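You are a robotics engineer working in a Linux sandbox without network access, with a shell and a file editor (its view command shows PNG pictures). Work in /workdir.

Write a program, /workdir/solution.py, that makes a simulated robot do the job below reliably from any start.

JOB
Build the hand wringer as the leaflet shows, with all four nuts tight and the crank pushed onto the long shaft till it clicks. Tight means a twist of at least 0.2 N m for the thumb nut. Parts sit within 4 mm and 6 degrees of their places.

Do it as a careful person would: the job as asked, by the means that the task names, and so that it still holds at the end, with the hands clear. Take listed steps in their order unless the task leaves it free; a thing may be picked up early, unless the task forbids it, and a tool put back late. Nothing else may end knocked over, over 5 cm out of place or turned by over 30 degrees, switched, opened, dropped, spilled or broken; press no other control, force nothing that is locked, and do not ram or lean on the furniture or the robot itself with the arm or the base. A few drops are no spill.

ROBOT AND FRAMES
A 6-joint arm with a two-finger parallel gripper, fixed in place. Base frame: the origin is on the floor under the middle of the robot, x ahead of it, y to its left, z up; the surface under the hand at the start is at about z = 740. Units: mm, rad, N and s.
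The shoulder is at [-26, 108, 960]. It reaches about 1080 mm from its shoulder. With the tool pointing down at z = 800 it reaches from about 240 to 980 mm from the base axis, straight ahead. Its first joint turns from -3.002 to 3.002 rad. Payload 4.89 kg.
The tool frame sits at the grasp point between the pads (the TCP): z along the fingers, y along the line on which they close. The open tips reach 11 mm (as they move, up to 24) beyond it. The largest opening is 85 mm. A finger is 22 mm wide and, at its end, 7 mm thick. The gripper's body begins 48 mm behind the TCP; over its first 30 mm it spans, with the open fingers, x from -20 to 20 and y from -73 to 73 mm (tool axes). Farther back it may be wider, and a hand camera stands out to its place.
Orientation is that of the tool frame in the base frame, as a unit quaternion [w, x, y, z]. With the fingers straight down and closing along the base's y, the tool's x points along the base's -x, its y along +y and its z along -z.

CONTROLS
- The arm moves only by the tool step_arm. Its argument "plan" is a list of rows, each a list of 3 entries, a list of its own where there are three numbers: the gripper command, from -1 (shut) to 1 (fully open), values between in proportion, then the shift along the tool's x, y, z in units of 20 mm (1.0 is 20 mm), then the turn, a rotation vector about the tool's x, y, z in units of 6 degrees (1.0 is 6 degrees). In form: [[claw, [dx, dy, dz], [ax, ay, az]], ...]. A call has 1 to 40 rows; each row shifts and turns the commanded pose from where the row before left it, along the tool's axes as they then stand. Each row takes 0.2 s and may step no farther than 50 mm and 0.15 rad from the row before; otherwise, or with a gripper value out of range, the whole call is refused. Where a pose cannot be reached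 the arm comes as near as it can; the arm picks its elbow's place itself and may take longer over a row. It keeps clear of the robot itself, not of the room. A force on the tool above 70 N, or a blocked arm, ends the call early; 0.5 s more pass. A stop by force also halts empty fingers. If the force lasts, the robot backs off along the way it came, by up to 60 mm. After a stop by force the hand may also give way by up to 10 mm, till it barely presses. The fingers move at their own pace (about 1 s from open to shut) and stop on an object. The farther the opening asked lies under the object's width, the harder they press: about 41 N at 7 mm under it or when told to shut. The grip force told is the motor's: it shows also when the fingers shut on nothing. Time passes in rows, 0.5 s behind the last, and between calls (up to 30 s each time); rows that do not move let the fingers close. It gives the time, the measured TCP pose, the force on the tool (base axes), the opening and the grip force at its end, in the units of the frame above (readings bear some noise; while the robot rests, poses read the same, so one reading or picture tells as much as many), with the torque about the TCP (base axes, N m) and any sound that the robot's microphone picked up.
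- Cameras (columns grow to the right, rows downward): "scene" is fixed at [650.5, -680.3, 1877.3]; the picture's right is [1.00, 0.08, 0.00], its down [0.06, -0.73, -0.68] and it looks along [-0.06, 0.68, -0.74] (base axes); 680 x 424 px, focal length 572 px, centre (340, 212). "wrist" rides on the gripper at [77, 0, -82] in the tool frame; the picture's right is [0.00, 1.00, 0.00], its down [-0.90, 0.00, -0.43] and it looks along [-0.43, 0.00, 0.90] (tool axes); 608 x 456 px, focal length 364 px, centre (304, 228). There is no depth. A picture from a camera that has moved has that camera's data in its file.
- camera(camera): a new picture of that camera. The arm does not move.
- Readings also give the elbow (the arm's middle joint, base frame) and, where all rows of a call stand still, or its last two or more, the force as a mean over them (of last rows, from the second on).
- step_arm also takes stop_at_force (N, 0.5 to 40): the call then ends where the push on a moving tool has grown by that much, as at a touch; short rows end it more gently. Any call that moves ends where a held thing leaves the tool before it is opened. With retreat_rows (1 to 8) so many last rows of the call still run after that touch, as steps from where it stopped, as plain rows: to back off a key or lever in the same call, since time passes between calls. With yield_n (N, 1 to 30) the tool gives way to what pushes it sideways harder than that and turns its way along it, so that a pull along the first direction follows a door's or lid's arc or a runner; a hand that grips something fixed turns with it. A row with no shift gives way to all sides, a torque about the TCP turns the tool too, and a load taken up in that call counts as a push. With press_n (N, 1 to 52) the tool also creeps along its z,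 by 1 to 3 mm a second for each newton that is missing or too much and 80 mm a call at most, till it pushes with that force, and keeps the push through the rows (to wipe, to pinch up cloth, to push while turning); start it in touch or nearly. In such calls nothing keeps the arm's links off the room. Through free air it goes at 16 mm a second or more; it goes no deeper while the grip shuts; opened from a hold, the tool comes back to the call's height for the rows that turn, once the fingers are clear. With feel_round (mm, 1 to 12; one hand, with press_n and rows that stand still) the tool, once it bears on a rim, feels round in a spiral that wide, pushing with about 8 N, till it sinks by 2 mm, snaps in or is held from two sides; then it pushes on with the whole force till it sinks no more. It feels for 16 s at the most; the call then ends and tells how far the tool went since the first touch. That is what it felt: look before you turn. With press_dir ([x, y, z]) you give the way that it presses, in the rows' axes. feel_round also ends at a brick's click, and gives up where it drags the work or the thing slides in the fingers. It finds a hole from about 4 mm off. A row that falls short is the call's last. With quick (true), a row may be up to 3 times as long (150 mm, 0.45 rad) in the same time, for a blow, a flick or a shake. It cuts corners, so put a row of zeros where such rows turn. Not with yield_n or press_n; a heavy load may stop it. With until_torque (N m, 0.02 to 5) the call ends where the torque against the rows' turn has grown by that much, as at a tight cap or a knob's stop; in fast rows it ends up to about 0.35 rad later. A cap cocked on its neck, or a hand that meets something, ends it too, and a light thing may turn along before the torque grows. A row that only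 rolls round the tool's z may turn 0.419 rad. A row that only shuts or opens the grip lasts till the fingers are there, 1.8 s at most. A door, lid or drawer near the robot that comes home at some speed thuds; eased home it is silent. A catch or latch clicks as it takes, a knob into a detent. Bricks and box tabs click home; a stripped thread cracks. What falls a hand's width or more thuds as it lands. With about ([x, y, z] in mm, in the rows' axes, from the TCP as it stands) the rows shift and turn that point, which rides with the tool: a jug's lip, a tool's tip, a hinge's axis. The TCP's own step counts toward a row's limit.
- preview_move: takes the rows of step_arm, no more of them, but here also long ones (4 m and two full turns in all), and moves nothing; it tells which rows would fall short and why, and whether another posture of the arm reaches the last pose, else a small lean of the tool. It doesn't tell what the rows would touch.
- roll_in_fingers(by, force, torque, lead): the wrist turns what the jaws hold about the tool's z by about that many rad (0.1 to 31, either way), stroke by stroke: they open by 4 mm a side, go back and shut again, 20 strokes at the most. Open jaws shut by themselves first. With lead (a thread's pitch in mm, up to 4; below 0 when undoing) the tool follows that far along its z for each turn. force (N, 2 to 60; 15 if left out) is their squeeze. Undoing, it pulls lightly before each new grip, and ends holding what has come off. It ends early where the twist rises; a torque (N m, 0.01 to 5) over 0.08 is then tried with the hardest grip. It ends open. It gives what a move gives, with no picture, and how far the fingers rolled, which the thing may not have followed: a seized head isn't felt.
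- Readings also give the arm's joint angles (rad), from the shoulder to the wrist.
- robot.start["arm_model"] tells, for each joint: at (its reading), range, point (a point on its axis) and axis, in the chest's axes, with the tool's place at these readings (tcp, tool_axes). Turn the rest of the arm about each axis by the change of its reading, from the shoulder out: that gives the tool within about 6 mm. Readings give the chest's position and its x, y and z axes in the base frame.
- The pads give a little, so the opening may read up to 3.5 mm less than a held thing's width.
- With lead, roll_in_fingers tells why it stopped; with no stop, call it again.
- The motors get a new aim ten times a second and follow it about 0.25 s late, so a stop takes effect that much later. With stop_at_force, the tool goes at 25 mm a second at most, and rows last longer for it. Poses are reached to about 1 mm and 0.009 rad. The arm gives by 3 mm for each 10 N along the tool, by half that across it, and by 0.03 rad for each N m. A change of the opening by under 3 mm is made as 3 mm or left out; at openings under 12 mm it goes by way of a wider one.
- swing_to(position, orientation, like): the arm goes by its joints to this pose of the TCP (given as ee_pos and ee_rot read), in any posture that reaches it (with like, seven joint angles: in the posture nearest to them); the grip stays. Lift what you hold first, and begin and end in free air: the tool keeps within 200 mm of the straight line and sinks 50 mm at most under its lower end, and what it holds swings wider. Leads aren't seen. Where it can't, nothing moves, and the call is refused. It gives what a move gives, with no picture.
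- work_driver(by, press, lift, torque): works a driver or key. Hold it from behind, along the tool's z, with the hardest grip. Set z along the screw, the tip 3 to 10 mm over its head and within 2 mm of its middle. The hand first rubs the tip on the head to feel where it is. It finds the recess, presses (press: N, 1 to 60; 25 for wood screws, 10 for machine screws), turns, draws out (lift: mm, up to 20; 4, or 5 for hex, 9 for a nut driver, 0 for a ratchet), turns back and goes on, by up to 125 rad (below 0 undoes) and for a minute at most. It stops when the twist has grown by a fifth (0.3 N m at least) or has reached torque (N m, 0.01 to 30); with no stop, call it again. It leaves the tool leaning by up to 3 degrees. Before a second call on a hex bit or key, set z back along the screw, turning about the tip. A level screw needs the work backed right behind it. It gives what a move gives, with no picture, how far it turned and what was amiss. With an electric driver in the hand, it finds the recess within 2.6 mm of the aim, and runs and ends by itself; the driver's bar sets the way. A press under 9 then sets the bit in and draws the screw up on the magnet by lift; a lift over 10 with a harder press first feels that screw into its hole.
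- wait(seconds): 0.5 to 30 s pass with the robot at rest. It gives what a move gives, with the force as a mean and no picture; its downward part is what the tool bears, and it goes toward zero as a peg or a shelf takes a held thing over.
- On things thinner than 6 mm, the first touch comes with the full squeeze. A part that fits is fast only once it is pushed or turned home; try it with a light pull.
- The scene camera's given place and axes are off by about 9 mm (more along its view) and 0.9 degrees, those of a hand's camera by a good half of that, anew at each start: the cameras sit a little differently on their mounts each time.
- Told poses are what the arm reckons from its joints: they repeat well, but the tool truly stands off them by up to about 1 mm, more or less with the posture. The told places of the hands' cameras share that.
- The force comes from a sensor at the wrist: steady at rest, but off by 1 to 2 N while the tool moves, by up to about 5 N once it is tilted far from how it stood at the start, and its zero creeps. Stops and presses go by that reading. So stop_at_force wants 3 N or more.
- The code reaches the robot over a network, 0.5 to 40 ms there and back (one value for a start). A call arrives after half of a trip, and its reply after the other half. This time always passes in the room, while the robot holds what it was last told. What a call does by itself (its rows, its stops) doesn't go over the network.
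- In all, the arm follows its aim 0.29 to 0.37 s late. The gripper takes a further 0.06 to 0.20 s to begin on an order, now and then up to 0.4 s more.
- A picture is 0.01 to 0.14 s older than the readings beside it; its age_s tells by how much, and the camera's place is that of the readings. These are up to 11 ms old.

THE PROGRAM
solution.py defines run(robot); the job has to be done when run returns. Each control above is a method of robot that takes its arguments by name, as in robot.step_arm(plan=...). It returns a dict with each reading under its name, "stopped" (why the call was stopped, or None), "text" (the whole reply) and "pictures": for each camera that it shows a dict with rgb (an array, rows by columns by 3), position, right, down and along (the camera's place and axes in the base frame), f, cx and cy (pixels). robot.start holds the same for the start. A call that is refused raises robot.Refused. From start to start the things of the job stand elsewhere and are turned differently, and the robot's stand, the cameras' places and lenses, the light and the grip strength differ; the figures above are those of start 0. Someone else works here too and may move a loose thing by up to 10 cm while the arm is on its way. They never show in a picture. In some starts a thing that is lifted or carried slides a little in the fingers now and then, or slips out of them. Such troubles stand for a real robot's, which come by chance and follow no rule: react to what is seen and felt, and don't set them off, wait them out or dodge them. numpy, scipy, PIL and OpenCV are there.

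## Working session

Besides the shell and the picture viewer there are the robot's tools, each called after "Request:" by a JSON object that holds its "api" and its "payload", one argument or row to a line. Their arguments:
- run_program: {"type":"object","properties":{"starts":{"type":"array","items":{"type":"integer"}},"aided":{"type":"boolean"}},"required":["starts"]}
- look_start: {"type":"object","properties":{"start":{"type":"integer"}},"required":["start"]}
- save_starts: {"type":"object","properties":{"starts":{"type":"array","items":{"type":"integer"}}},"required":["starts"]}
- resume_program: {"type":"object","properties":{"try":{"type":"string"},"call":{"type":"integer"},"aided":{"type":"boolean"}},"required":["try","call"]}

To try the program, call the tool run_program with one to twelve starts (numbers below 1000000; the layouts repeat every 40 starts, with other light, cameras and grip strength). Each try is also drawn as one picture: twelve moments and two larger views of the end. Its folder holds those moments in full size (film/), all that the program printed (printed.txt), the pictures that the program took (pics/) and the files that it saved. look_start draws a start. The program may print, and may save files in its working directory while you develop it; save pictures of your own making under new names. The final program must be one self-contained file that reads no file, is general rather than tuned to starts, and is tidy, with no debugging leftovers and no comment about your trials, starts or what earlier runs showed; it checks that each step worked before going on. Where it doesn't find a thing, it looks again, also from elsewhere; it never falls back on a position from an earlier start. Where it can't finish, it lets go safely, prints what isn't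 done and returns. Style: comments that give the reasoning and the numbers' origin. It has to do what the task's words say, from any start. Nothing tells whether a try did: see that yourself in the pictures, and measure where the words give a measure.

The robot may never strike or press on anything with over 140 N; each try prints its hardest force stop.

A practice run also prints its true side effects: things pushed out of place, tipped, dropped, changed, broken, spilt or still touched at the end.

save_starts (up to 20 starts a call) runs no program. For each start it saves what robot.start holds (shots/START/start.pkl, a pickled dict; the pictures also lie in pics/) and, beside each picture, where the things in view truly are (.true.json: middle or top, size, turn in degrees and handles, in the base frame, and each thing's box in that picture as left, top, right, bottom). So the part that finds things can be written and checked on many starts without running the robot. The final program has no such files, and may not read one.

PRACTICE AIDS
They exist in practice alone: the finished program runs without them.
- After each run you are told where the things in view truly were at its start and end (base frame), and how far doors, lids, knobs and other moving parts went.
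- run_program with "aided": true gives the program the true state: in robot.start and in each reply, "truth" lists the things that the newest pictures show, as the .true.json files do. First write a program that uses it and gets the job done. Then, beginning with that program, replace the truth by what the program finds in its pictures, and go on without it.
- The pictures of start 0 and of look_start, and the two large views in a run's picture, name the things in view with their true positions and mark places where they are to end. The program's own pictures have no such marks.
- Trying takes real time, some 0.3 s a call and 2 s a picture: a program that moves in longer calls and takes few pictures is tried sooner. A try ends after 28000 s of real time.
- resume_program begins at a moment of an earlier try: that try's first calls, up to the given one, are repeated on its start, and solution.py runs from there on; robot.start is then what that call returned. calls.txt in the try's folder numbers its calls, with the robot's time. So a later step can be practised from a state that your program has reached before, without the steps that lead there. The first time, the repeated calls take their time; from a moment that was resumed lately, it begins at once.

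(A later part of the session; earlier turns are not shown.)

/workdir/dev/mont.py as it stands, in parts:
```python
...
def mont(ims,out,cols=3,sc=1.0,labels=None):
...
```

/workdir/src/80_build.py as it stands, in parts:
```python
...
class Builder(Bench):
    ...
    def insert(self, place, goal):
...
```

Request:
{"api": "run_program", "payload": {
  "starts": [4]
}}

```text
start 4: the program crashed; ended at 561 s after 293 calls; force stops 0; side effects: none; picture: runs/011_start4/film.png
truly, at the start (base frame, mm): lower bearing block middle [581.0, -76.0, 749.0], turned 47.0 degrees; middle bearing block middle [632.0, -22.0, 762.0], turned -44.0 degrees; upper bearing block middle [482.0, -163.0, 754.0], turned -38.0 degrees; rubber buffer middle [673.0, -619.0, 750.0], turned -59.0 degrees; lower bearing block middle [619.0, -165.0, 749.0], turned 45.0 degrees; middle bearing block middle [553.0, -186.0, 762.0], turned -88.0 degrees; upper bearing block middle [323.0, -337.0, 754.0], turned -34.0 degrees; rubber buffer middle [497.0, -316.0, 750.0], turned 146.0 degrees; drive roller middle [882.0, -61.0, 768.0], turned -135.0 degrees; pressure roller middle [950.0, -13.0, 768.0], turned -135.0 degrees; top bar middle [809.0, -112.0, 746.0], turned -45.0 degrees; drip pan middle [495.0, -658.0, 753.0], turned -94.0 degrees; thumb nut middle [628.0, -497.0, 748.0], turned 5.0 degrees; thumb nut middle [497.0, -428.0, 748.0], turned 15.0 degrees; thumb nut middle [398.0, -279.0, 748.0], turned 180.0 degrees; thumb nut middle [251.0, -651.0, 748.0], turned 162.0 degrees
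truly, at the end (base frame, mm): lower bearing block middle [746.0, -222.0, 824.0], turned 46.0 degrees; middle bearing block middle [577.0, -392.0, 855.0], turned -135.0 degrees; upper bearing block middle [483.0, -252.0, 754.0], turned -41.0 degrees; rubber buffer middle [673.0, -619.0, 750.0], turned -59.0 degrees; lower bearing block middle [576.0, -392.0, 824.0], turned 45.0 degrees; middle bearing block middle [746.0, -222.0, 855.0], turned -135.0 degrees; upper bearing block middle [746.0, -223.0, 892.0], turned -135.0 degrees; rubber buffer middle [497.0, -316.0, 750.0], turned 146.0 degrees; drive roller middle [653.0, -316.0, 832.0], turned -45.0 degrees; pressure roller middle [660.0, -307.0, 877.0], turned -45.0 degrees; top bar middle [809.0, -112.0, 746.0], turned -45.0 degrees; drip pan middle [661.0, -307.0, 761.0], turned 45.0 degrees; thumb nut middle [398.0, -279.0, 748.0], turned 180.0 degrees; wringer crank middle [376.0, -492.0, 751.0], turned -166.0 degrees
Traceback (most recent call last):
  File "solution.py", line 1693, in run
    log('=====',p.name); goal=b.fetch(p); b.insert(p,goal)
                              ~~~~~~~^^^
  File "solution.py", line 1495, in fetch
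    if self.take(thing, T, hold):
       ~~~~~~~~~^^^^^^^^^^^^^^^^
  File "solution.py", line 1524, in take
    raise Trouble(f"the fingers did not close on the {thing.kind}")
<run_path>.Trouble: the fingers did not close on the upper block
```

```bash
cd /workdir/runs/011_start4 && grep -v "^#.*camera" log.txt | cut -c1-260 | sed -n 1,150p
```

```text
#1 step_arm 18 {} [ 595.7 -230.  1061.5] F [ 0.1 -0.3 -0.4] M [ 0.05 -0.04 -0.02] w 85.2 0.0  
#3 step_arm 13 {} [ 816.4   16.  1062.4] F [ 0.2 -0.4  0.2] M [0.02 0.02 0.01] w 85.2 0.0  
#5 step_arm 15 {} [ 731.4  -43.9 1061.9] F [ 0.4  0.3 -0.4] M [-0.09  0.09  0.01] w 85.2 0.1  
#7 step_arm 17 {} [ 861.7 -173.2 1058.1] F [-0.3 -0.2 -0. ] M [ 0.01 -0.06 -0.03] w 85.2 0.2  
#9 step_arm 22 {} [ 746.3 -365.4 1061.7] F [0.  0.5 0.1] M [-0.06 -0.01 -0.02] w 85.2 0.1  
#11 step_arm 29 {} [ 330.3 -434.8 1061. ] F [ 0.6 -0.2 -0.2] M [0.01 0.16 0.02] w 85.2 0.1  
#13 step_arm 14 {} [ 515.8 -601.2 1061.5] F [ 0.1  0.1 -0.4] M [ 0.02  0.06 -0.02] w 85.2 0.0  
#15 step_arm 17 {} [ 441.4 -493.1 1062.5] F [ 0.2 -0.9 -0.3] M [ 0.13  0.06 -0.03] w 85.2 0.0  
lower block [-107.3 -220.1    0. ] 92
lower block [ -71.6 -130.7    0. ] 90
middle block [-180.9 -222.4    0. ] -179
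middle block [  -9.9 -162.3    0. ] -43
upper block [ 260.  -217.7    0. ] -169
upper block [  24.3 -229.3    0. ] 7
buffer [212.3 227.7   0. ] 116
buffer [ 122.  -110.3    0. ] 154
top bar [-242.4  -33.9    0. ] -90
nut [158.  109.9   0. ] 149
nut [ 166.3 -206.5    0. ] 147
nut [533.  -47.2   0. ] 131
nut [200.7 -31.    0. ] 140
frame [0. 0. 0.] 0
drive roller [-330.8   -4.6   28. ] -90
pressure roller [-412.    -4.1   28. ] -91
crank [326.  -17.5  10.8] -121
pan [365.3 129.6   0. ] -139
cradle [-330.8   -4.6    0. ] -90
cradle [-412.    -4.1    0. ] -91
leaflet [-174.7  251.1    0. ] 1
[[  -0.71    0.71    0.    661.28]
 [  -0.71   -0.71    0.   -307.31]
 [   0.      0.      1.    740.1 ]
 [   0.      0.      0.      1.  ]] 740.1026877517729 [0.17 0.29 8.96]
STATE state0.pkl after call 16
===== drip pan
#17 step_arm 23 {} [ 446.7 -653.4  848.2] F [ 0.  -0.2 -0.2] M [0.   0.02 0.  ] w 21.6 0.0  
      fit 9 ['pan'] 0.78 d [ 0.76 -0.14 -0.  ] [-0.    0.   -0.14]
#19 step_arm 6 {} [ 446.8 -652.1  803.5] F [ 0.  -0.3  0.4] M [ 0.03 -0.04  0.  ] w 21.6 0.0  
#20 step_arm 3 {} [ 446.8 -654.4  802.8] F [ 0.3 -0.2 -0.1] M [0.03 0.06 0.  ] w 21.6 0.0  
#21 step_arm 3 {} [ 446.8 -653.6  802.6] F [ 0.5 -0.1 -0.2] M [ 0.04  0.1  -0.01] w 21.6 0.0  
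#22 step_arm 3 {} [ 446.7 -653.7  802.1] F [ 0.2 -0.3 -0. ] M [ 0.    0.01 -0.01] w 21.6 0.0  
#23 step_arm 3 {} [ 446.6 -653.7  802.1] F [ 0.2 -0.5 -0.4] M [ 0.04  0.03 -0.01] w 21.6 0.0  
#24 step_arm 10 {'stop_at_force': 8} [ 447.4 -654.3  771.5] F [ 0.6 -0.3 -0.1] M [0.03 0.11 0.02] w 21.6 0.1  
#25 step_arm 3 {} [ 446.5 -654.2  772.6] F [ 0.4 -0.5 -0.2] M [ 0.1   0.08 -0.01] w 21.6 0.1  
#26 step_arm 3 {} [ 447.4 -653.2  772.6] F [ 0.2 -0.4 -0.3] M [ 0.    0.01 -0.02] w 21.6 0.1  
#27 step_arm 3 {} [ 446.2 -654.2  772.6] F [-0.2 -0.1 -0.4] M [-0.04 -0.04  0.  ] w 21.6 0.1  
#28 step_arm 3 {} [ 447.4 -653.2  772.5] F [ 0.2 -0.3 -0.6] M [0.06 0.06 0.02] w 21.6 0.0  
#29 step_arm 1 {} [ 447.3 -653.3  772.7] F [ 0.2 -0.3 -0.2] M [-0.08  0.01 -0.01] w 2.7 38.2  
#30 step_arm 3 {} [ 447.4 -653.3  772.7] F [-0.1  0.1 -0. ] M [-0.1  -0.02  0.  ] w 2.7 38.1  
#31 step_arm 7 {} [ 447.2 -653.5  807.3] F [ 0.4 -0.4 -2.1] M [ 0.01  0.15 -0.04] w 2.7 38.2  
#32 step_arm 40 {} [ 695.5 -342.9  882.1] F [ 0.1 -0.7 -1.4] M [ 0.02 -0.04  0.01] w 2.7 38.0  
#33 step_arm 4 {} [ 694.9 -342.   856.3] F [ 0.3 -0.5 -1.6] M [-0.04 -0.01  0.02] w 2.7 37.8  
      fit 10 ['pan'] 0.79 d [ 2.35  0.37 -1.68] [-0.81  5.28 -0.54]
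#35 step_arm 3 {} [ 694.7 -343.3  855.5] F [ 0.4 -0.2 -1.6] M [0.03 0.02 0.  ] w 2.7 38.0  
#36 step_arm 16 {'stop_at_force': 8} [ 693.6 -342.   789.3] F [ 0.2 -0.3 -1.4] M [-0.03 -0.03  0.02] w 2.7 37.7  
#37 step_arm 3 {} [ 694.4 -342.3  788.4] F [ 0.  -0.3 -0.2] M [ 0.04  0.13 -0.01] w 2.7 37.9  
#38 step_arm 3 {} [ 694.4 -342.3  788.3] F [ 0.3 -0.  -0.2] M [ 0.03  0.08 -0.02] w 2.7 38.2  
#39 step_arm 3 {} [ 693.3 -342.4  788.5] F [ 0.3 -0.4 -0.4] M [-0.01  0.21 -0.01] w 2.7 37.9  
#40 step_arm 3 {} [ 694.1 -342.3  787.7] F [-0.5 -0.   0.7] M [-0.02  0.34  0.  ] w 2.7 37.5  
#41 step_arm 10 {'stop_at_force': 6} [ 694.6 -342.   784.6] F [ 0.7 -0.1  0.7] M [0.01 0.14 0.  ] w 2.7 38.8 stopped in row 9: the force on the tool changed by as much as was asked; the commanded pose now lies on the row's line, as far along as the tool got | 
   blocked at [-1.  -0.4 -4.8] [ 0.7 -0.1  0.7] clock: 90.8
ee_pos: [694.6, -342.0, 784.6]
ee_rot: [0.039, -0.377, 0.925, 0.011]
contact_force: [0.7, -0.1, 0.7]
torque: [0.01, 0.14, 0.0]
grip_width: 2.7
finger_force: 38.8
joint angles: [-0.709, 0.761, 0.0, 1.48, 2.257, 1.492, -1.482]
elbow: [286.9, -185.1, 1268.0]
joints allow a turn about the tool's z of: [4.538, -1.571]
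chest position: [-0.0, -0.0, 960.0]
chest axes: [[1.0, 0.0, 0.0], [0.0, 1.0, 0.0], [0.0, 0.0, 1.0]]
stopped in row 9: the force on the tool changed by as much as was asked; the commanded pose now lies on the row's line, as far along as the tool got
#42 step_arm 5 {} [ 694.3 -342.2  789.8] F [-0.2 -0.  -1.8] M [-0.07 -0.06 -0.03] w 2.7 38.7  
#43 step_arm 7 {} [ 693.4 -342.1  854.7] F [ 0.1 -0.3 -2.2] M [ 0.    0.02 -0.01] w 2.7 38.3  
#44 step_arm 2 {} [ 693.4 -342.1  854.6] F [ 0.3 -0.4 -2.5] M [-0.01  0.   -0.01] w 2.7 38.0  
      fit 11 ['pan'] 0.79 d [-0.96  0.13  0.48] [-0.51 -0.15  0.23]
#46 step_arm 3 {} [ 693.5 -342.8  855.7] F [ 0.1 -0.2 -2.3] M [-0.02 -0.02 -0.02] w 2.7 37.7  
#47 step_arm 16 {'stop_at_force': 8} [ 693.  -343.   789.7] F [ 0.5 -0.1 -1.2] M [-0.14  0.06  0.02] w 2.7 38.0  
#48 step_arm 3 {} [ 694.2 -342.3  788.7] F [-0.1 -0.2 -1.2] M [-0.08 -0.06 -0.01] w 2.7 38.4  
#49 step_arm 3 {} [ 693.3 -342.4  788.8] F [-0.1 -0.2 -1.6] M [-0.08 -0.08 -0.02] w 2.7 37.8  
#50 step_arm 3 {} [ 692.4 -343.   789.6] F [ 0.3  0.2 -1.5] M [-0.08  0.03 -0.01] w 2.7 38.5  
#51 step_arm 3 {} [ 693.3 -342.5  789.2] F [ 0.2 -0.1 -2.1] M [-0.05  0.01  0.  ] w 2.7 38.3  
#52 step_arm 10 {'stop_at_force': 6} [ 693.5 -342.7  784. ] F [0.5 0.3 3.6] M [-0.02  0.12 -0.01] w 2.7 38.6 stopped in row 10: the force on the tool changed by as much as was asked; the commanded pose now lies on the row's line, as far along as the tool got |
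   blocked at [-0.3 -0.3 -3.4] [0.47 0.3  3.6 ] clock: 108.6
ee_pos: [693.5, -342.7, 784.0]
ee_rot: [0.036, -0.381, 0.924, 0.008]
contact_force: [0.3, 0.0, -0.5]
mean force: [0.47, 0.3, 3.6]
torque: [-0.02, 0.12, -0.01]
grip_width: 2.7
finger_force: 38.6
joint angles: [-0.707, 0.761, 0.0, 1.482, 2.26, 1.499, -1.489]
elbow: [287.0, -184.9, 1268.0]
joints allow a turn about the tool's z of: [4.538, -1.571]
chest position: [-0.0, -0.0, 960.0]
chest axes: [[1.0, 0.0, 0.0], [0.0, 1.0, 0.0], [0.0, 0.0, 1.0]]
stopped in row 10: the force on the tool changed by as much as was asked; the commanded pose now lies on the row's line, as far along as the tool got
#53 step_arm 5 {} [ 693.5 -342.4  789.4] F [ 0.4 -0.5 -2.2] M [ 0.   -0.01 -0.01] w 2.7 38.0  
#54 step_arm 7 {} [ 693.  -342.5  855.9] F [ 0.1  0.2 -2.2] M [-0.06  0.    0.  ] w 2.7 38.2  
#55 step_arm 2 {} [ 693.  -342.5  855.8] F [ 0.3  0.2 -2.5] M [-0.07  0.02 -0.01] w 2.7 38.6  
      fit 12 ['pan'] 0.72 d [ 0.45 -0.01  1.74] [-0.26  0.01  0.07]
#57 step_arm 3 {} [ 693.1 -342.6  858.1] F [ 0.2 -0.4 -2.4] M [-0.01 -0.03 -0.03] w 2.7 37.8  
#58 step_arm 16 {'stop_at_force': 8} [ 693.7 -342.2  792.2] F [ 0.2 -0.2 -1.8] M [-0.04 -0.05  0.  ] w 2.7 38.2  
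#59 step_arm 3 {} [ 693.1 -342.   790.8] F [ 0.2 -0.2 -1.6] M [-0.03 -0.02  0.02] w 2.7 38.1  
#60 step_arm 3 {} [ 693.8 -342.2  791.1] F [ 0.2  0.2 -1.7] M [-0.1  -0.05 -0.01] w 2.7 38.1  
#61 step_arm 3 {} [ 692.8 -342.5  790.7] F [-0.1 -0.2 -1.7] M [-0.03 -0.04  0.01] w 2.7 38.3  
#62 step_arm 3 {} [ 693.9 -342.4  791.2] F [-0.3 -0.2 -2.1] M [-0.09 -0.08  0.  ] w 2.7 37.9  
#63 step_arm 10 {'stop_at_force': 6} [ 693.8 -342.5  784.9] F [ 0.7 -0.4  1.7] M [0.02 0.26 0.04] w 3.2 38.3  
#64 step_arm 6 {'stop_at_force': 8} [ 694.2 -342.4  782.9] F [1.3 0.4 4.2] M [-0.09  0.45 -0.01] w 3.2 37.8  
   down to [ 0.8 -0.2  0.4] 0 [1.27 0.4  4.15] None
#65 step_arm 1 {} [ 694.1 -342.4  783. ] F [-0.  -0.6 -0.6] M [ 0.1  -0.04  0.01] w 12.1 0.1  
#66 step_arm 2 {} [ 694.1 -342.4  783. ] F [-0.1 -0.6 -0.7] M [0.11 0.03 0.02] w 12.1 0.1  
#67 step_arm 10 {} [ 693.6 -342.8  868.2] F [ 0.  -0.3 -1.2] M [0.01 0.03 0.01] w 12.1 0.2  
STATE state1.pkl after call 67
===== left lower block
#68 step_arm 29 {} [581.7 -75.9 843.1] F [ 0.  -0.6 -0.4] M [0.05 0.   0.03] w 36.0 0.1  
      fit 13 ['lower block'] 0.85 d [-0.06 -0.11 -0.  ] [-0.    0.   -0.04]
      fit 13 ['middle block'] 0.74 d [-0.13  0.18  0.  ] [-0.    0.   -0.06]
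      fit 13 ['middle block'] 0.74 d [-0.37 -0.35  0.  ] [ 0.   -0.    0.12]
      fit 13 ['upper block'] 0.82 d [-0.05 -0.74 -0.  ] [-0.    0.   -0.37]
#70 step_arm 6 {} [581.5 -75.8 798.3] F [-0.  -0.8 -0.4] M [ 0.12 -0.01  0.03] w 36.0 0.0  
#71 step_arm 3 {} [581.6 -76.4 799.2] F [-0.1 -0.3 -0.7] M [ 0.   -0.01  0.02] w 36.0 0.1  
#72 step_arm 3 {} [580.5 -76.7 798.3] F [-0.2 -0.2 -0.8] M [ 0.02 -0.06  0.01] w 36.0 0.1  
#73 step_arm 3 {} [581.4 -75.6 799.2] F [ 0.5 -0.5 -0.6] M [0.05 0.07 0.  ] w 36.0 0.0  
#74 step_arm 3 {} [581.4 -75.6 799.2] F [ 0.4 -0.5 -0.6] M [0.01 0.06 0.  ] w 36.0 0.0  
#75 step_arm 10 {'stop_at_force': 8} [580.8 -75.6 768.7] F [ 0.3 -0.  -0.5] M [-0.09  0.01 -0.01] w 36.0 0.0  
#76 step_arm 3 {} [580.8 -76.5 768.7] F [ 0.1 -0.6 -0.3] M [0.05 0.04 0.02] w 36.0 0.1  
#77 step_arm 3 {} [581.9 -76.6 768.6] F [ 0.1 -0.5 -0.3] M [0.   0.05 0.01] w 36.0 0.0  
#78 step_arm 3 {} [580.9 -75.6 768.8] F [ 0.2 -0.6 -0.4] M [0.06 0.05 0.01] w 36.0 0.0  
#79 step_arm 3 {} [580.3 -76.3 769.5] F [ 0.3 -0.3 -1. ] M [0.01 0.05 0.  ] w 36.0 0.0  
#80 step_arm 1 {} [580.3 -76.3 769.5] F [ 0.3 -0.3 -1. ] M [0.01 0.02 0.  ] w 20.1 36.0  
#81 step_arm 3 {} [580.3 -76.3 769.5] F [ 0.4 -0.3 -1. ] M [0.02 0.07 0.  ] w 20.1 35.6  
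#82 step_arm 7 {} [580.7 -76.3 804.4] F [-0.4 -0.1 -1. ] M [-0.02  0.    0.  ] w 20.1 35.9  
#83 step_arm 29 {} [ 766.1 -245.6  996.1] F [-0.  -0.6 -0.4] M [0.02 0.02 0.04] w 20.1 35.7  
      fit 14 ['lower block'] 0.77 d [-0.27 -1.13  0.8 ] [ 0.13 -0.31  0.16]
      fit 14 ['stud tip'] 0.71 d [-0.12 -0.19 -0.  ] [0. 0. 0.]
   mark [-0.05 -0.22  0.  ] 0.71
#85 step_arm 6 {} [ 744.1 -222.   996.3] F [ 0.1 -0.8 -0.8] M [0.11 0.04 0.  ] w 20.1 35.4  
#86 step_arm 5 {'stop_at_force': 8} [ 744.  -221.8  984.3] F [ 0.2 -0.3 -0.4] M [0.03 0.01 0.02] w 20.1 35.7  
#87 step_arm 3 {} [ 746.1 -222.   981.2] F [ 0.3 -0.5 -0.4] M [ 0.06  0.03 -0.01] w 20.1 35.7  
#88 step_arm 3 {} [ 745.8 -221.9  982.2] F [-0.1 -0.4 -0.5] M [ 0.04 -0.01  0.01] w 20.1 35.2  
#89 step_arm 3 {} [ 746.2 -221.9  981.4] F [-0.1 -0.4 -0.4] M [ 0.02 -0.03  0.  ] w 20.1 36.2  
#90 step_arm 3 {} [ 745.9 -221.9  981.9] F [-0.  -0.8 -0.6] M [ 0.08 -0.02  0.01] w 20.1 35.6  
#91 step_arm 10 {'stop_at_force': 6} [ 746.1 -222.   974.3] F [-0.1 -0.4 -0.4] M [ 0.03 -0.01  0.01] w 20.1 36.0  
#92 step_arm 23 {'stop_at_force': 12} [ 746.2 -221.2  873.7] F [-0.2 -0.2 -0.5] M [ 0.   -0.06  0.  ] w 20.1 35.9  
#93 step_arm 5 {'stop_at_force': 8} [ 746.  -221.4  870.8] F [ 0.1 -0.5 -0.4] M [0.04 0.04 0.02] w 20.1 36.0  
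   down to [ 0.1  0.5 26.5] 26 [ 0.06 -0.51 -0.4 ] None
#94 step_arm 1 {} [ 746.  -221.4  870.8] F [ 0.2 -0.5 -0.3] M [0.05 0.07 0.03] w 30.4 0.2  
#95 step_arm 2 {} [ 746.  -221.4  870.8] F [ 0.2 -0.4 -0.3] M [0.05 0.05 0.02] w 30.4 0.0  
```

View /workdir/runs/011_start4/film.png

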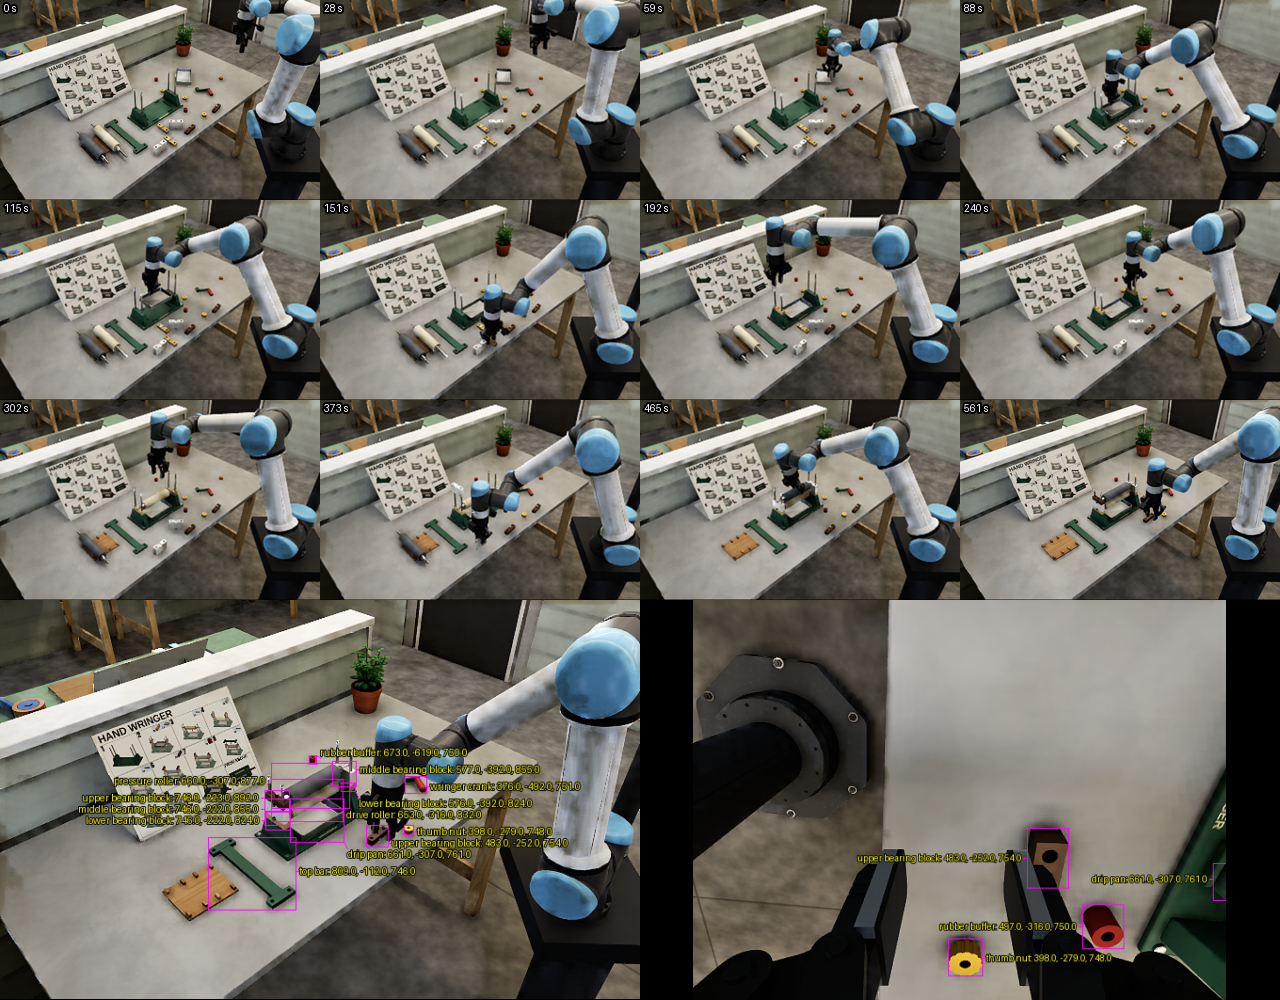

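```bash
cd /workdir/runs/011_start4 && grep -v "^#.*camera" log.txt | grep -v "step_arm 3 {}" | cut -c1-200 | sed -n 100,330p
```

```text
#80 step_arm 1 {} [580.3 -76.3 769.5] F [ 0.3 -0.3 -1. ] M [0.01 0.02 0.  ] w 20.1 36.0  
#82 step_arm 7 {} [580.7 -76.3 804.4] F [-0.4 -0.1 -1. ] M [-0.02  0.    0.  ] w 20.1 35.9  
#83 step_arm 29 {} [ 766.1 -245.6  996.1] F [-0.  -0.6 -0.4] M [0.02 0.02 0.04] w 20.1 35.7  
      fit 14 ['lower block'] 0.77 d [-0.27 -1.13  0.8 ] [ 0.13 -0.31  0.16]
      fit 14 ['stud tip'] 0.71 d [-0.12 -0.19 -0.  ] [0. 0. 0.]
   mark [-0.05 -0.22  0.  ] 0.71
#85 step_arm 6 {} [ 744.1 -222.   996.3] F [ 0.1 -0.8 -0.8] M [0.11 0.04 0.  ] w 20.1 35.4  
#86 step_arm 5 {'stop_at_force': 8} [ 744.  -221.8  984.3] F [ 0.2 -0.3 -0.4] M [0.03 0.01 0.02] w 20.1 35.7  
#91 step_arm 10 {'stop_at_force': 6} [ 746.1 -222.   974.3] F [-0.1 -0.4 -0.4] M [ 0.03 -0.01  0.01] w 20.1 36.0  
#92 step_arm 23 {'stop_at_force': 12} [ 746.2 -221.2  873.7] F [-0.2 -0.2 -0.5] M [ 0.   -0.06  0.  ] w 20.1 35.9  
#93 step_arm 5 {'stop_at_force': 8} [ 746.  -221.4  870.8] F [ 0.1 -0.5 -0.4] M [0.04 0.04 0.02] w 20.1 36.0  
   down to [ 0.1  0.5 26.5] 26 [ 0.06 -0.51 -0.4 ] None
#94 step_arm 1 {} [ 746.  -221.4  870.8] F [ 0.2 -0.5 -0.3] M [0.05 0.07 0.03] w 30.4 0.2  
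#95 step_arm 2 {} [ 746.  -221.4  870.8] F [ 0.2 -0.4 -0.3] M [0.05 0.05 0.02] w 30.4 0.0  
#96 step_arm 14 {} [ 746.2 -220.8 1005.2] F [ 0.  -0.2 -1. ] M [-0.01  0.04 -0.01] w 30.4 0.0  
STATE state2.pkl after call 96
===== right lower block
#97 step_arm 16 {} [ 620.2 -163.2  844.6] F [ 0.2 -0.6  0. ] M [0.06 0.02 0.  ] w 27.2 0.2  
      fit 15 ['lower block'] 0.85 d [-0.03  0.04  0.  ] [0. 0. 0.]
      fit 15 ['middle block'] 0.8 d [ 0.26  0.41 -0.  ] [-0.  -0.  -0.3]
#99 step_arm 6 {} [ 620.4 -163.1  799.6] F [ 0.2 -0.6 -0.2] M [0.05 0.02 0.02] w 27.2 0.1  
#104 step_arm 10 {'stop_at_force': 8} [ 619.5 -164.6  769.2] F [ 0.1 -0.3 -0.3] M [-0.01  0.02  0.03] w 27.2 0.0  
#109 step_arm 1 {} [ 619.3 -163.5  769.4] F [-0.2 -0.3 -0.7] M [ 0.03 -0.04  0.  ] w 20.1 34.4  
#111 step_arm 7 {} [ 618.9 -163.6  804. ] F [ 0.  -0.2 -1.4] M [-0.01  0.   -0.02] w 20.1 33.7  
#112 step_arm 22 {} [ 600.1 -414.2  993.9] F [ 0.1 -0.2 -0.6] M [-0.01  0.06 -0.01] w 20.1 34.0  
      fit 16 ['lower block'] 0.82 d [-0.46  0.    0.67] [ 0.07 -0.13 -0.36]
      fit 16 ['stud tip'] 0.69 d [-0.13 -0.2   0.  ] [0. 0. 0.]
   mark [-0.05 -0.24  0.  ] 0.69
#114 step_arm 6 {} [ 576.6 -391.9  994.6] F [ 0.2 -0.3 -0.8] M [ 0.05  0.04 -0.04] w 20.1 34.0  
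#115 step_arm 5 {'stop_at_force': 8} [ 576.8 -391.6  982. ] F [-0.2 -0.4 -0.7] M [ 0.03 -0.03  0.01] w 20.1 34.4  
#120 step_arm 10 {'stop_at_force': 6} [ 576.1 -391.6  973.9] F [-0.1 -0.3 -0.2] M [ 0.03 -0.04  0.02] w 20.1 34.3  
#121 step_arm 23 {'stop_at_force': 12} [ 576.6 -391.7  873. ] F [-0.  -0.2 -0.3] M [ 0.05  0.02 -0.01] w 20.1 34.6  
#122 step_arm 5 {'stop_at_force': 8} [ 576.7 -391.8  869.8] F [-0.3 -0.4 -0.3] M [ 0.05 -0.03  0.  ] w 20.1 34.2  
   down to [ 0.5 -0.3 25.6] 26 [-0.27 -0.38 -0.34] None
#123 step_arm 1 {} [ 576.7 -391.9  869.8] F [-0.3 -0.4 -0.3] M [ 0.05 -0.02  0.  ] w 30.4 0.1  
#124 step_arm 2 {} [ 576.7 -391.9  869.8] F [-0.3 -0.4 -0.2] M [ 0.05 -0.04  0.01] w 30.4 0.0  
#125 step_arm 14 {} [ 576.3 -391.2 1005. ] F [-0.1 -0.7 -0.5] M [0.09 0.   0.  ] w 30.4 0.0  
STATE state3.pkl after call 125
===== drive roller
#126 step_arm 23 {} [880.5 -59.1 854.2] F [-0.2 -0.4 -0.4] M [ 0.02  0.   -0.01] w 58.5 0.1  
      fit 17 ['top bar'] 0.74 d [-0.03  0.09 -0.  ] [-0.  -0.  -0.1]
      fit 17 ['drive roller'] 0.81 d [ 0.11 -0.18 -0.  ] [0.   0.   0.04]
      fit 17 ['pressure roller'] 0.76 d [-0.2  -0.58  0.  ] [0.   0.   0.01]
#128 step_arm 6 {} [880.5 -59.2 809.5] F [-0.3 -0.1 -0. ] M [-0.02 -0.05  0.02] w 58.5 0.0  
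#133 step_arm 10 {'stop_at_force': 8} [881.9 -59.8 778.2] F [-0.5 -0.2 -0.3] M [ 0.   -0.07  0.01] w 58.5 0.0  
#138 step_arm 1 {} [882.  -59.6 778.2] F [ 0.1 -0.  -0.4] M [ 0.04 -0.01  0.  ] w 43.5 41.7  
#140 step_arm 7 {} [881.3 -59.7 813. ] F [-0.6 -0.3 -5.4] M [ 0.09  0.   -0.01] w 43.5 41.6  
#141 step_arm 38 {} [ 651.2 -316.   980. ] F [-0.6 -0.2 -5. ] M [-0.01 -0.11  0.01] w 43.5 41.8  
      fit 18 ['drive roller'] 0.75 d [0.09 0.06 0.2 ] [-0.01  0.42 -0.04]
#144 step_arm 28 {'stop_at_force': 8} [ 651.2 -317.3  850.3] F [-0.5 -0.2 -4.5] M [-0.05 -0.04  0.  ] w 43.5 42.3  
#149 step_arm 10 {'stop_at_force': 6} [ 652.2 -316.5  843.2] F [-0.1 -0.5 -4.6] M [-0.02  0.06  0.04] w 43.5 41.6  
#150 step_arm 6 {'stop_at_force': 8} [ 652.7 -316.4  842.8] F [0.  0.3 1.6] M [0.   0.01 0.02] w 43.5 42.2 stopped in row 6: the force on the tool changed by as much as was asked; the commanded pose n
   down to [1.5 0.3 0.5] 0 [0.04 0.3  1.57] stopped in row 6: the force on the tool changed by as much as was asked; the commanded pose now lies on the row's line, as far along as the tool got
#151 step_arm 1 {} [ 652.7 -316.4  842.9] F [ 0.1  0.1 -1. ] M [-0.01 -0.01  0.  ] w 54.1 0.1  
#152 step_arm 2 {} [ 652.7 -316.4  842.8] F [ 0.2  0.  -0.5] M [0.   0.02 0.  ] w 54.1 0.0  
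#153 step_arm 15 {} [ 651.  -317.3  989.6] F [-0.3 -0.  -0.6] M [ 0.02 -0.05 -0.03] w 54.1 0.1  
STATE state4.pkl after call 153
===== left middle block
#154 step_arm 12 {} [ 554.6 -186.4  861.1] F [ 0.3 -0.2 -0.2] M [-0.01  0.05  0.01] w 36.0 0.2  
      fit 19 ['middle block'] 0.8 d [ 0.    0.08 -0.  ] [-0.   -0.   -0.05]
      fit 19 ['middle block'] 0.84 d [-0.26  0.15  0.  ] [0.   0.   0.08]
      fit 19 ['upper block'] 0.79 d [-0.42  0.33  0.  ] [0.   0.   0.21]
      fit 19 ['buffer'] 0.83 d [-0.18  0.07  0.  ] [-0.01 -0.   -4.46]
#156 step_arm 6 {} [ 554.4 -186.4  815.8] F [ 0.1 -0.4 -0.3] M [0.03 0.03 0.  ] w 36.0 0.1  
#161 step_arm 10 {'stop_at_force': 8} [ 553.7 -185.5  786.7] F [-0.5 -0.  -0.3] M [ 0.01 -0.11  0.02] w 36.0 0.0  
#166 step_arm 1 {} [ 553.6 -185.3  787. ] F [-0.2 -0.  -0.4] M [ 0.03 -0.01  0.02] w 20.1 37.0  
#168 step_arm 7 {} [ 553.6 -185.5  822. ] F [-0.3 -0.3 -1.4] M [ 0.04 -0.02 -0.01] w 20.1 36.5  
#169 step_arm 27 {} [ 768.8 -245.6 1011.5] F [-0.1 -0.1 -0.7] M [0.05 0.   0.02] w 20.1 36.2  
      fit 20 ['middle block'] 0.75 d [-0.15 -0.79 -0.54] [ 0.14 -0.04  0.09]
      fit 20 ['stud tip'] 0.74 d [-0.49 -0.4  -0.  ] [0. 0. 0.]
   mark [ 0.06 -0.63  0.  ] 0.74
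#171 step_arm 6 {} [ 746.6 -223.4 1011. ] F [ 0.2 -0.7 -1.3] M [0.1  0.06 0.03] w 20.1 36.5  
#172 step_arm 5 {'stop_at_force': 8} [ 746.5 -222.7  998.7] F [-0.6 -0.  -0.6] M [-0.04 -0.07  0.04] w 20.1 36.4  
#177 step_arm 10 {'stop_at_force': 6} [ 747.1 -222.2  990.7] F [-0.3 -0.6 -0.9] M [0.05 0.01 0.  ] w 20.1 36.6  
#178 step_arm 24 {'stop_at_force': 12} [ 747.6 -222.5  974.1] F [ 0.3 -0.5  0.4] M [0.   0.   0.02] w 20.1 36.7 stopped in row 7: the force on the tool changed by as much as was asked; the commanded p
   down to [ 1.1 -0.4 95.6] 0 [ 0.3 -0.5  0.4] stopped in row 7: the force on the tool changed by as much as was asked; the commanded pose now lies on the row's line, as far along as the tool got
#179 step_arm 1 {} [ 747.6 -222.5  974.1] F [ 0.1 -0.6 -0.1] M [0.   0.05 0.02] w 30.4 0.0  
#180 step_arm 2 {} [ 747.6 -222.5  974.1] F [ 0.1 -0.6 -0.2] M [0.04 0.02 0.02] w 30.4 0.1  
#181 step_arm 6 {} [ 745.4 -221.2 1020.1] F [ 0.1 -0.2 -0.8] M [0.   0.06 0.  ] w 30.4 0.1  
STATE state5.pkl after call 181
===== right middle block
#182 step_arm 24 {} [630.2 -21.4 862. ] F [-0.1 -0.6 -0.2] M [ 0.03 -0.04  0.02] w 36.4 0.1  
      fit 21 ['middle block'] 0.85 d [-0.12 -0.41  0.  ] [-0.    0.    0.08]
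#184 step_arm 6 {} [630.8 -21.6 817.1] F [-0.1 -0.1 -0.2] M [-0.01 -0.02  0.04] w 36.4 0.1  
#189 step_arm 10 {'stop_at_force': 8} [631.8 -22.7 785.9] F [-0.4 -0.1 -0.4] M [-0.03 -0.03  0.01] w 36.4 0.1  
#194 step_arm 1 {} [631.5 -22.3 786.6] F [-0.1 -0.4 -0.5] M [0.01 0.   0.01] w 20.1 33.4  
#196 step_arm 7 {} [631.3 -22.4 821.5] F [-0.1 -0.4 -1.5] M [ 0.05  0.02 -0.02] w 20.1 34.1  
#197 step_arm 32 {} [ 600.2 -414.8 1011.2] F [-0.1 -0.4 -0.7] M [0.03 0.02 0.02] w 20.1 34.3  
      fit 22 ['middle block'] 0.78 d [-0.34 -0.51 -0.04] [ 0.11 -0.19 -0.08]
      fit 22 ['stud tip'] 0.68 d [-0.05 -0.38  0.  ] [0. 0. 0.]
   mark [-0.23 -0.31  0.  ] 0.68
#199 step_arm 6 {} [ 576.5 -391.4 1011.5] F [ 0.  -0.5 -1.1] M [0.08 0.03 0.  ] w 20.1 34.2  
#200 step_arm 5 {'stop_at_force': 8} [ 576.7 -391.4  999.4] F [ 0.2 -0.1 -0.7] M [-0.05  0.05  0.  ] w 20.1 33.7  
#202 step_arm 10 {'stop_at_force': 6} [ 576.6 -391.7  990.4] F [ 0.3 -0.2 -1. ] M [ 0.01  0.06 -0.01] w 20.1 33.8  
#203 step_arm 24 {'stop_at_force': 12} [ 576.1 -391.   880.6] F [-0.3 -0.4 -0.6] M [-0.03 -0.06  0.01] w 20.1 33.8  
#204 step_arm 8 {'stop_at_force': 8} [ 576.3 -391.   879.6] F [0.3 0.2 0. ] M [-0.08  0.01  0.02] w 20.1 34.2 stopped in row 7: the force on the tool changed by as much as was asked; the commanded pos
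   down to [-0.2  0.7  1. ] 0 [0.3 0.2 0. ] stopped in row 7: the force on the tool changed by as much as was asked; the commanded pose now lies on the row's line, as far along as the tool got
#205 step_arm 1 {} [ 576.3 -391.   879.6] F [ 0.1 -0.  -0.1] M [-0.06  0.04  0.02] w 30.4 0.0  
#206 step_arm 2 {} [ 576.3 -391.   879.6] F [ 0.  -0.  -0.2] M [-0.01  0.06  0.01] w 30.4 0.0  
#207 step_arm 14 {} [ 576.5 -391.9 1019.5] F [-0.6 -0.2 -0.7] M [ 0.01 -0.09 -0.02] w 30.4 0.2  
STATE state6.pkl after call 207
===== pressure roller
#208 step_arm 24 {} [938.5  -3.1 852.4] F [-0.1 -0.4 -0.4] M [ 0.03 -0.03  0.  ] w 58.5 0.2  
      fit 23 ['pressure roller'] 0.79 d [0.09 0.17 0.  ] [ 0.    0.   -0.06]
#210 step_arm 6 {} [938.2  -3.3 808.2] F [ 0.  -0.1 -0.6] M [0.01 0.03 0.01] w 58.5 0.2  
#215 step_arm 10 {'stop_at_force': 8} [939.5  -2.9 777.1] F [-0.4 -0.1 -0.3] M [-0.01 -0.05  0.01] w 58.5 0.0  
#220 step_arm 1 {} [938.7  -2.8 778.5] F [ 0.3  0.2 -0.1] M [ 0.03  0.07 -0.01] w 43.5 41.8  
#222 step_arm 7 {} [938.4  -2.9 812.8] F [-0.3 -0.4 -5.4] M [ 0.1   0.03 -0.01] w 43.5 41.9  
#223 step_arm 38 {} [ 652.4 -319.3  981.3] F [-0.4 -0.4 -3. ] M [ 0.15 -0.11  0.01] w 43.5 42.1  
      fit 24 ['pressure roller'] 0.78 d [ 0.05 -0.43  1.01] [ 0.1   0.2  -0.02]
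#226 step_arm 20 {'stop_at_force': 8} [ 651.6 -318.2  935. ] F [-0.5 -0.4 -5.2] M [-0.01  0.02  0.01] w 43.5 42.6 stopped in row 13: the force on the tool changed by as much as was asked; the commande
   blocked at [ -0.   -1.  -47.5] [-0.5 -0.4 -5.2] clock: 440.0
ee_pos: [651.6, -318.2, 935.0]
ee_rot: [0.008, -0.384, 0.923, 0.002]
contact_force: [-0.5, -0.4, -5.2]
torque: [-0.01, 0.02, 0.01]
grip_width: 43.5
finger_force: 42.6
joint angles: [-0.7, 0.485, 0.0, 1.503, 1.991, 1.555, -1.489]
elbow: [216.0, -122.1, 1336.0]
joints allow a turn about the tool's z of: [4.538, -1.571]
chest position: [0.1, -0.1, 960.0]
chest axes: [[1.0, 0.0, -0.0001], [0.0, 1.0, 0.0001], [0.0001, -0.0001, 1.0]]
stopped in row 13: the force on the tool changed by as much as was asked; the commanded pose now lies on the row's line, as far along as the tool got
#227 step_arm 5 {} [ 651.8 -318.8  940.5] F [-0.3 -0.2 -4.9] M [-0.01  0.03 -0.01] w 43.5 41.7  
#228 step_arm 5 {} [ 652.  -317.6  981.8] F [-0.9  0.2 -5.2] M [-0.06 -0.04 -0.03] w 43.5 42.0  
#229 step_arm 2 {} [ 652.  -317.6  981.7] F [-0.8  0.1 -5.4] M [-0.09 -0.06 -0.03] w 43.5 41.9  
      fit 25 ['pressure roller'] 0.75 d [ 0.48  0.21 -3.26] [  0.   -17.29  -0.45]
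#231 step_arm 6 {} [ 654.4 -314.5  982.6] F [-1.  -1.5 -4. ] M [ 0.15 -0.1  -0.03] w 43.5 42.1  
#232 step_arm 20 {'stop_at_force': 8} [ 654.4 -314.7  971.8] F [-2.1 -0.2 -3.5] M [ 0.19 -0.14  0.16] w 43.5 42.2 stopped in row 5: the force on the tool changed by as much as was asked; the commanded
   blocked at [ 23.9  -0.4 -80.4] [-2.1 -0.2 -3.5] clock: 447.9
ee_pos: [654.4, -314.7, 971.8]
ee_rot: [-0.137, -0.379, 0.914, -0.053]
contact_force: [-2.1, -0.2, -3.5]
torque: [0.19, -0.14, 0.16]
grip_width: 43.5
finger_force: 42.2
joint angles: [-0.585, 0.522, 0.0, 1.356, 1.81, 1.859, -1.36]
elbow: [241.0, -111.1, 1328.0]
joints allow a turn about the tool's z of: [4.363, -1.571]
chest position: [-0.0, -0.0, 960.0]
chest axes: [[1.0, 0.0, 0.0], [0.0, 1.0, 0.0], [0.0, 0.0, 1.0]]
stopped in row 5: the force on the tool changed by as much as was asked; the commanded pose now lies on the row's line, as far along as the tool got
#233 step_arm 5 {} [ 654.4 -314.8  976.2] F [-1.  -1.3 -4.4] M [ 0.13 -0.08 -0.02] w 43.5 41.5  
#235 step_arm 2 {} [ 653.4 -315.   981.8] F [-0.7 -1.2 -4.5] M [ 0.1  -0.08 -0.04] w 43.5 42.3  
      fit 26 ['pressure roller'] 0.79 d [ 0.8  -0.35 -2.43] [-0.01 -3.51  0.29]
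#238 step_arm 20 {'stop_at_force': 8} [ 653.6 -314.3  895. ] F [-0.8 -1.7 -4. ] M [ 0.2  -0.11 -0.02] w 43.5 41.9  
#243 step_arm 10 {'stop_at_force': 6} [ 653.2 -314.8  888. ] F [-0.8 -1.3 -2.6] M [-0.03  0.07  0.  ] w 43.5 41.8  
#244 step_arm 6 {'stop_at_force': 8} [ 653.9 -313.6  885.8] F [-0.7 -2.6  2.5] M [ 0.16 -0.12  0.  ] w 43.5 42.3 stopped in row 6: the force on the tool changed by as much as was asked; the commanded 
   down to [ 0.1  0.7 -0.3] 0 [-0.74 -2.55  2.52] stopped in row 6: the force on the tool changed by as much as was asked; the commanded pose now lies on the row's line, as far along as the tool got
#245 step_arm 1 {} [ 653.9 -313.7  885.9] F [-0.8 -0.9 -0.5] M [ 0.12 -0.1   0.02] w 53.6 0.0  
#246 step_arm 2 {} [ 653.9 -313.6  885.8] F [-0.9 -1.1 -0. ] M [ 0.14 -0.11  0.01] w 53.6 0.1  
#247 step_arm 11 {} [ 653.6 -314.5  990.2] F [-0.8 -1.3  0. ] M [ 0.11 -0.13  0.01] w 53.6 0.0  
STATE state7.pkl after call 247
===== left upper block
#248 step_arm 34 {} [ 320.2 -342.7  842.6] F [ 0.2  0.2 -0.9] M [-0.03  0.08  0.02] w 35.5 0.0  
      fit 27 ['upper block'] 0.83 d [ 0.12 -0.34  0.02] [ 0.02  0.   -0.08]
      fit 27 ['nut'] 0.72 d [ 0.19 -0.2   0.04] [-0.11 -0.    0.52]
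#250 step_arm 6 {} [ 325.4 -335.1  798.5] F [-0.1  0.3 -0.4] M [-0.04 -0.04 -0.02] w 35.5 0.1  
#255 step_arm 10 {'stop_at_force': 8} [ 329.2 -328.5  768.6] F [-0.3  0.7 -0.7] M [-0.08 -0.06  0.01] w 35.5 0.1  
#260 step_arm 1 {} [ 329.3 -329.4  768.8] F [-0.   0.8 -1. ] M [-0.11  0.02  0.01] w 20.1 36.3  
#262 step_arm 7 {} [ 329.  -328.8  802.8] F [-0.1  0.6 -1.4] M [-0.04  0.02  0.  ] w 20.1 36.5  
#263 step_arm 37 {} [ 735.7 -248.6  993.6] F [-0.9 -0.3 -0.7] M [-0.04 -0.16  0.  ] w 20.1 36.5  
      fit 28 ['upper block'] 0.74 d [-0.34  0.08 -0.03] [ 0.12  0.58 -0.13]
      fit 28 ['stud tip'] 0.72 d [ 0.45 -0.28  0.1 ] [0. 0. 0.]
   mark [ 0.53 -0.13  0.  ] 0.72
#265 step_arm 5 {} [ 753.6 -231.9  993.9] F [-0.8 -0.7 -0.9] M [ 0.02 -0.18  0.02] w 20.1 36.4  
#266 step_arm 5 {'stop_at_force': 8} [ 753.5 -231.9  981. ] F [-0.5 -0.6 -0.3] M [ 0.04 -0.07  0.03] w 20.1 36.0  
#271 step_arm 10 {'stop_at_force': 6} [ 753.7 -230.4  973.4] F [-1.2  0.5 -0.2] M [ 0.   -0.06  0.01] w 20.1 36.6  
#272 step_arm 15 {'stop_at_force': 12} [ 753.3 -230.   908.4] F [-0.6 -0.5  0.1] M [ 0.   -0.04  0.02] w 20.1 36.4  
#273 step_arm 8 {'stop_at_force': 8} [ 753.3 -230.   908.3] F [-0.6 -0.5  1.2] M [ 0.03 -0.08  0.03] w 20.1 36.5 stopped in row 7: the force on the tool changed by as much as was asked; the commanded 
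   down to [-0.6  0.2  3.6] 0 [-0.6 -0.5  1.2] stopped in row 7: the force on the tool changed by as much as was asked; the commanded pose now lies on the row's line, as far along as the tool got
#274 step_arm 1 {} [ 753.3 -230.   908.3] F [-0.5 -0.4  0.4] M [ 0.03 -0.1   0.02] w 30.4 0.2  
#275 step_arm 2 {} [ 753.3 -230.   908.3] F [-0.6 -0.4  0.1] M [ 0.05 -0.1   0.03] w 30.4 0.1  
#276 step_arm 10 {} [ 753.9 -229.6 1002.8] F [-0.8 -0.5 -0.9] M [ 0.05 -0.11  0.01] w 30.4 0.2  
STATE state8.pkl after call 276
===== right upper block
#277 step_arm 40 {} [ 482.2 -162.9 1003. ] F [-0.1 -0.1 -0.6] M [0.03 0.02 0.  ] w 36.4 0.0  
#278 step_arm 9 {} [ 481.4 -163.   850.8] F [-0.5 -0.2 -0.2] M [ 0.   -0.1   0.04] w 36.4 0.1  
      fit 29 ['upper block'] 0.83 d [ 0.03 -0.46 -0.  ] [ 0.   -0.    0.15]
      fit 29 ['nut'] 0.84 d [-0.33 -0.24  0.  ] [ 0.  -0.   0.5]
#280 step_arm 6 {} [ 481.  -163.1  805.7] F [ 0.1  0.1 -0.6] M [-0.06  0.03  0.03] w 36.4 0.0  
#285 step_arm 10 {'stop_at_force': 8} [ 481.  -163.3  775.2] F [ 0.  -0.4 -0.2] M [0.03 0.04 0.02] w 36.4 0.0  
#290 step_arm 1 {} [ 481.1 -162.6  775.4] F [-0.3 -0.2 -0.4] M [ 0.02 -0.07  0.  ] w 11.2 0.0  
#292 step_arm 1 {} [ 481.1 -162.6  775.4] F [-0.3 -0.2 -0.3] M [-0.01 -0.07  0.01] w 36.4 0.1  
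#293 step_arm 7 {} [ 480.7 -161.8  850.6] F [-0.7  0.  -0.9] M [-0.03 -0.04 -0.01] w 36.4 0.0  
```

```bash
cd /workdir/runs/011_start4 && cat ../../dev/mont.py | head -30; ls | head -80; python -c "
import sys; sys.path.insert(0,'/workdir/dev')
from mont import mont
import cv2
ims=[cv2.imread(f'fit{n:03d}.jpg')[...,::-1] for n in (10,20,24,25)]
mont(ims,'/workdir/view/a.png',2)
"
```

```text
import cv2,numpy as np,pickle,sys
def mont(ims,out,cols=3,sc=1.0,labels=None):
    o=[]
    for i,im in enumerate(ims):
        im=cv2.resize(np.ascontiguousarray(im),None,fx=sc,fy=sc,interpolation=cv2.INTER_CUBIC if sc>1 else cv2.INTER_AREA)
        cv2.putText(im,str(labels[i] if labels is not None else i),(4,18),0,0.6,(255,0,255),2); o.append(im)
    h=max(i.shape[0] for i in o); w=max(i.shape[1] for i in o)
    o=[np.pad(i,((0,h-i.shape[0]),(0,w-i.shape[1]),(0,0))) for i in o]
    while len(o)%cols: o.append(np.zeros_like(o[0]))
    cv2.imwrite(out,np.vstack([np.hstack(o[i:i+cols]) for i in range(0,len(o),cols)])[...,::-1])
import glob,json
def loadpics(run,cam='wrist'):
    out=[]
    for f in sorted(glob.glob(f'/workdir/runs/{run}/pics/*{cam}.png')):
        j=json.load(open(f[:-4]+'.json')); j={k:(np.array(v) if isinstance(v,list) else v) for k,v in j.items()}
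        j['rgb']=cv2.imread(f)[...,::-1].copy(); j['file']=f; out.append(j)
    return out
calls.txt
film
film.png
fit009.jpg
fit010.jpg
fit011.jpg
fit012.jpg
fit013.jpg
fit014.jpg
fit015.jpg
fit016.jpg
fit017.jpg
fit018.jpg
fit019.jpg
fit020.jpg
fit021.jpg
fit022.jpg
fit023.jpg
fit024.jpg
fit025.jpg
fit026.jpg
fit027.jpg
fit028.jpg
fit029.jpg
log.txt
pics
printed.txt
solution.py
state0.pkl
state1.pkl
state2.pkl
state3.pkl
state4.pkl
state5.pkl
state6.pkl
state7.pkl
state8.pkl
v001.pkl
v002.pkl
v003.pkl
v004.pkl
v005.pkl
v006.pkl
v007.pkl
v008.pkl
v009.pkl
v010.pkl
v011.pkl
v012.pkl
v013.pkl
v014.pkl
v015.pkl
v016.pkl
v017.pkl
v018.pkl
v019.pkl
v020.pkl
v021.pkl
v022.pkl
v023.pkl
v024.pkl
v025.pkl
v026.pkl
v027.pkl
v028.pkl
v029.pkl
```

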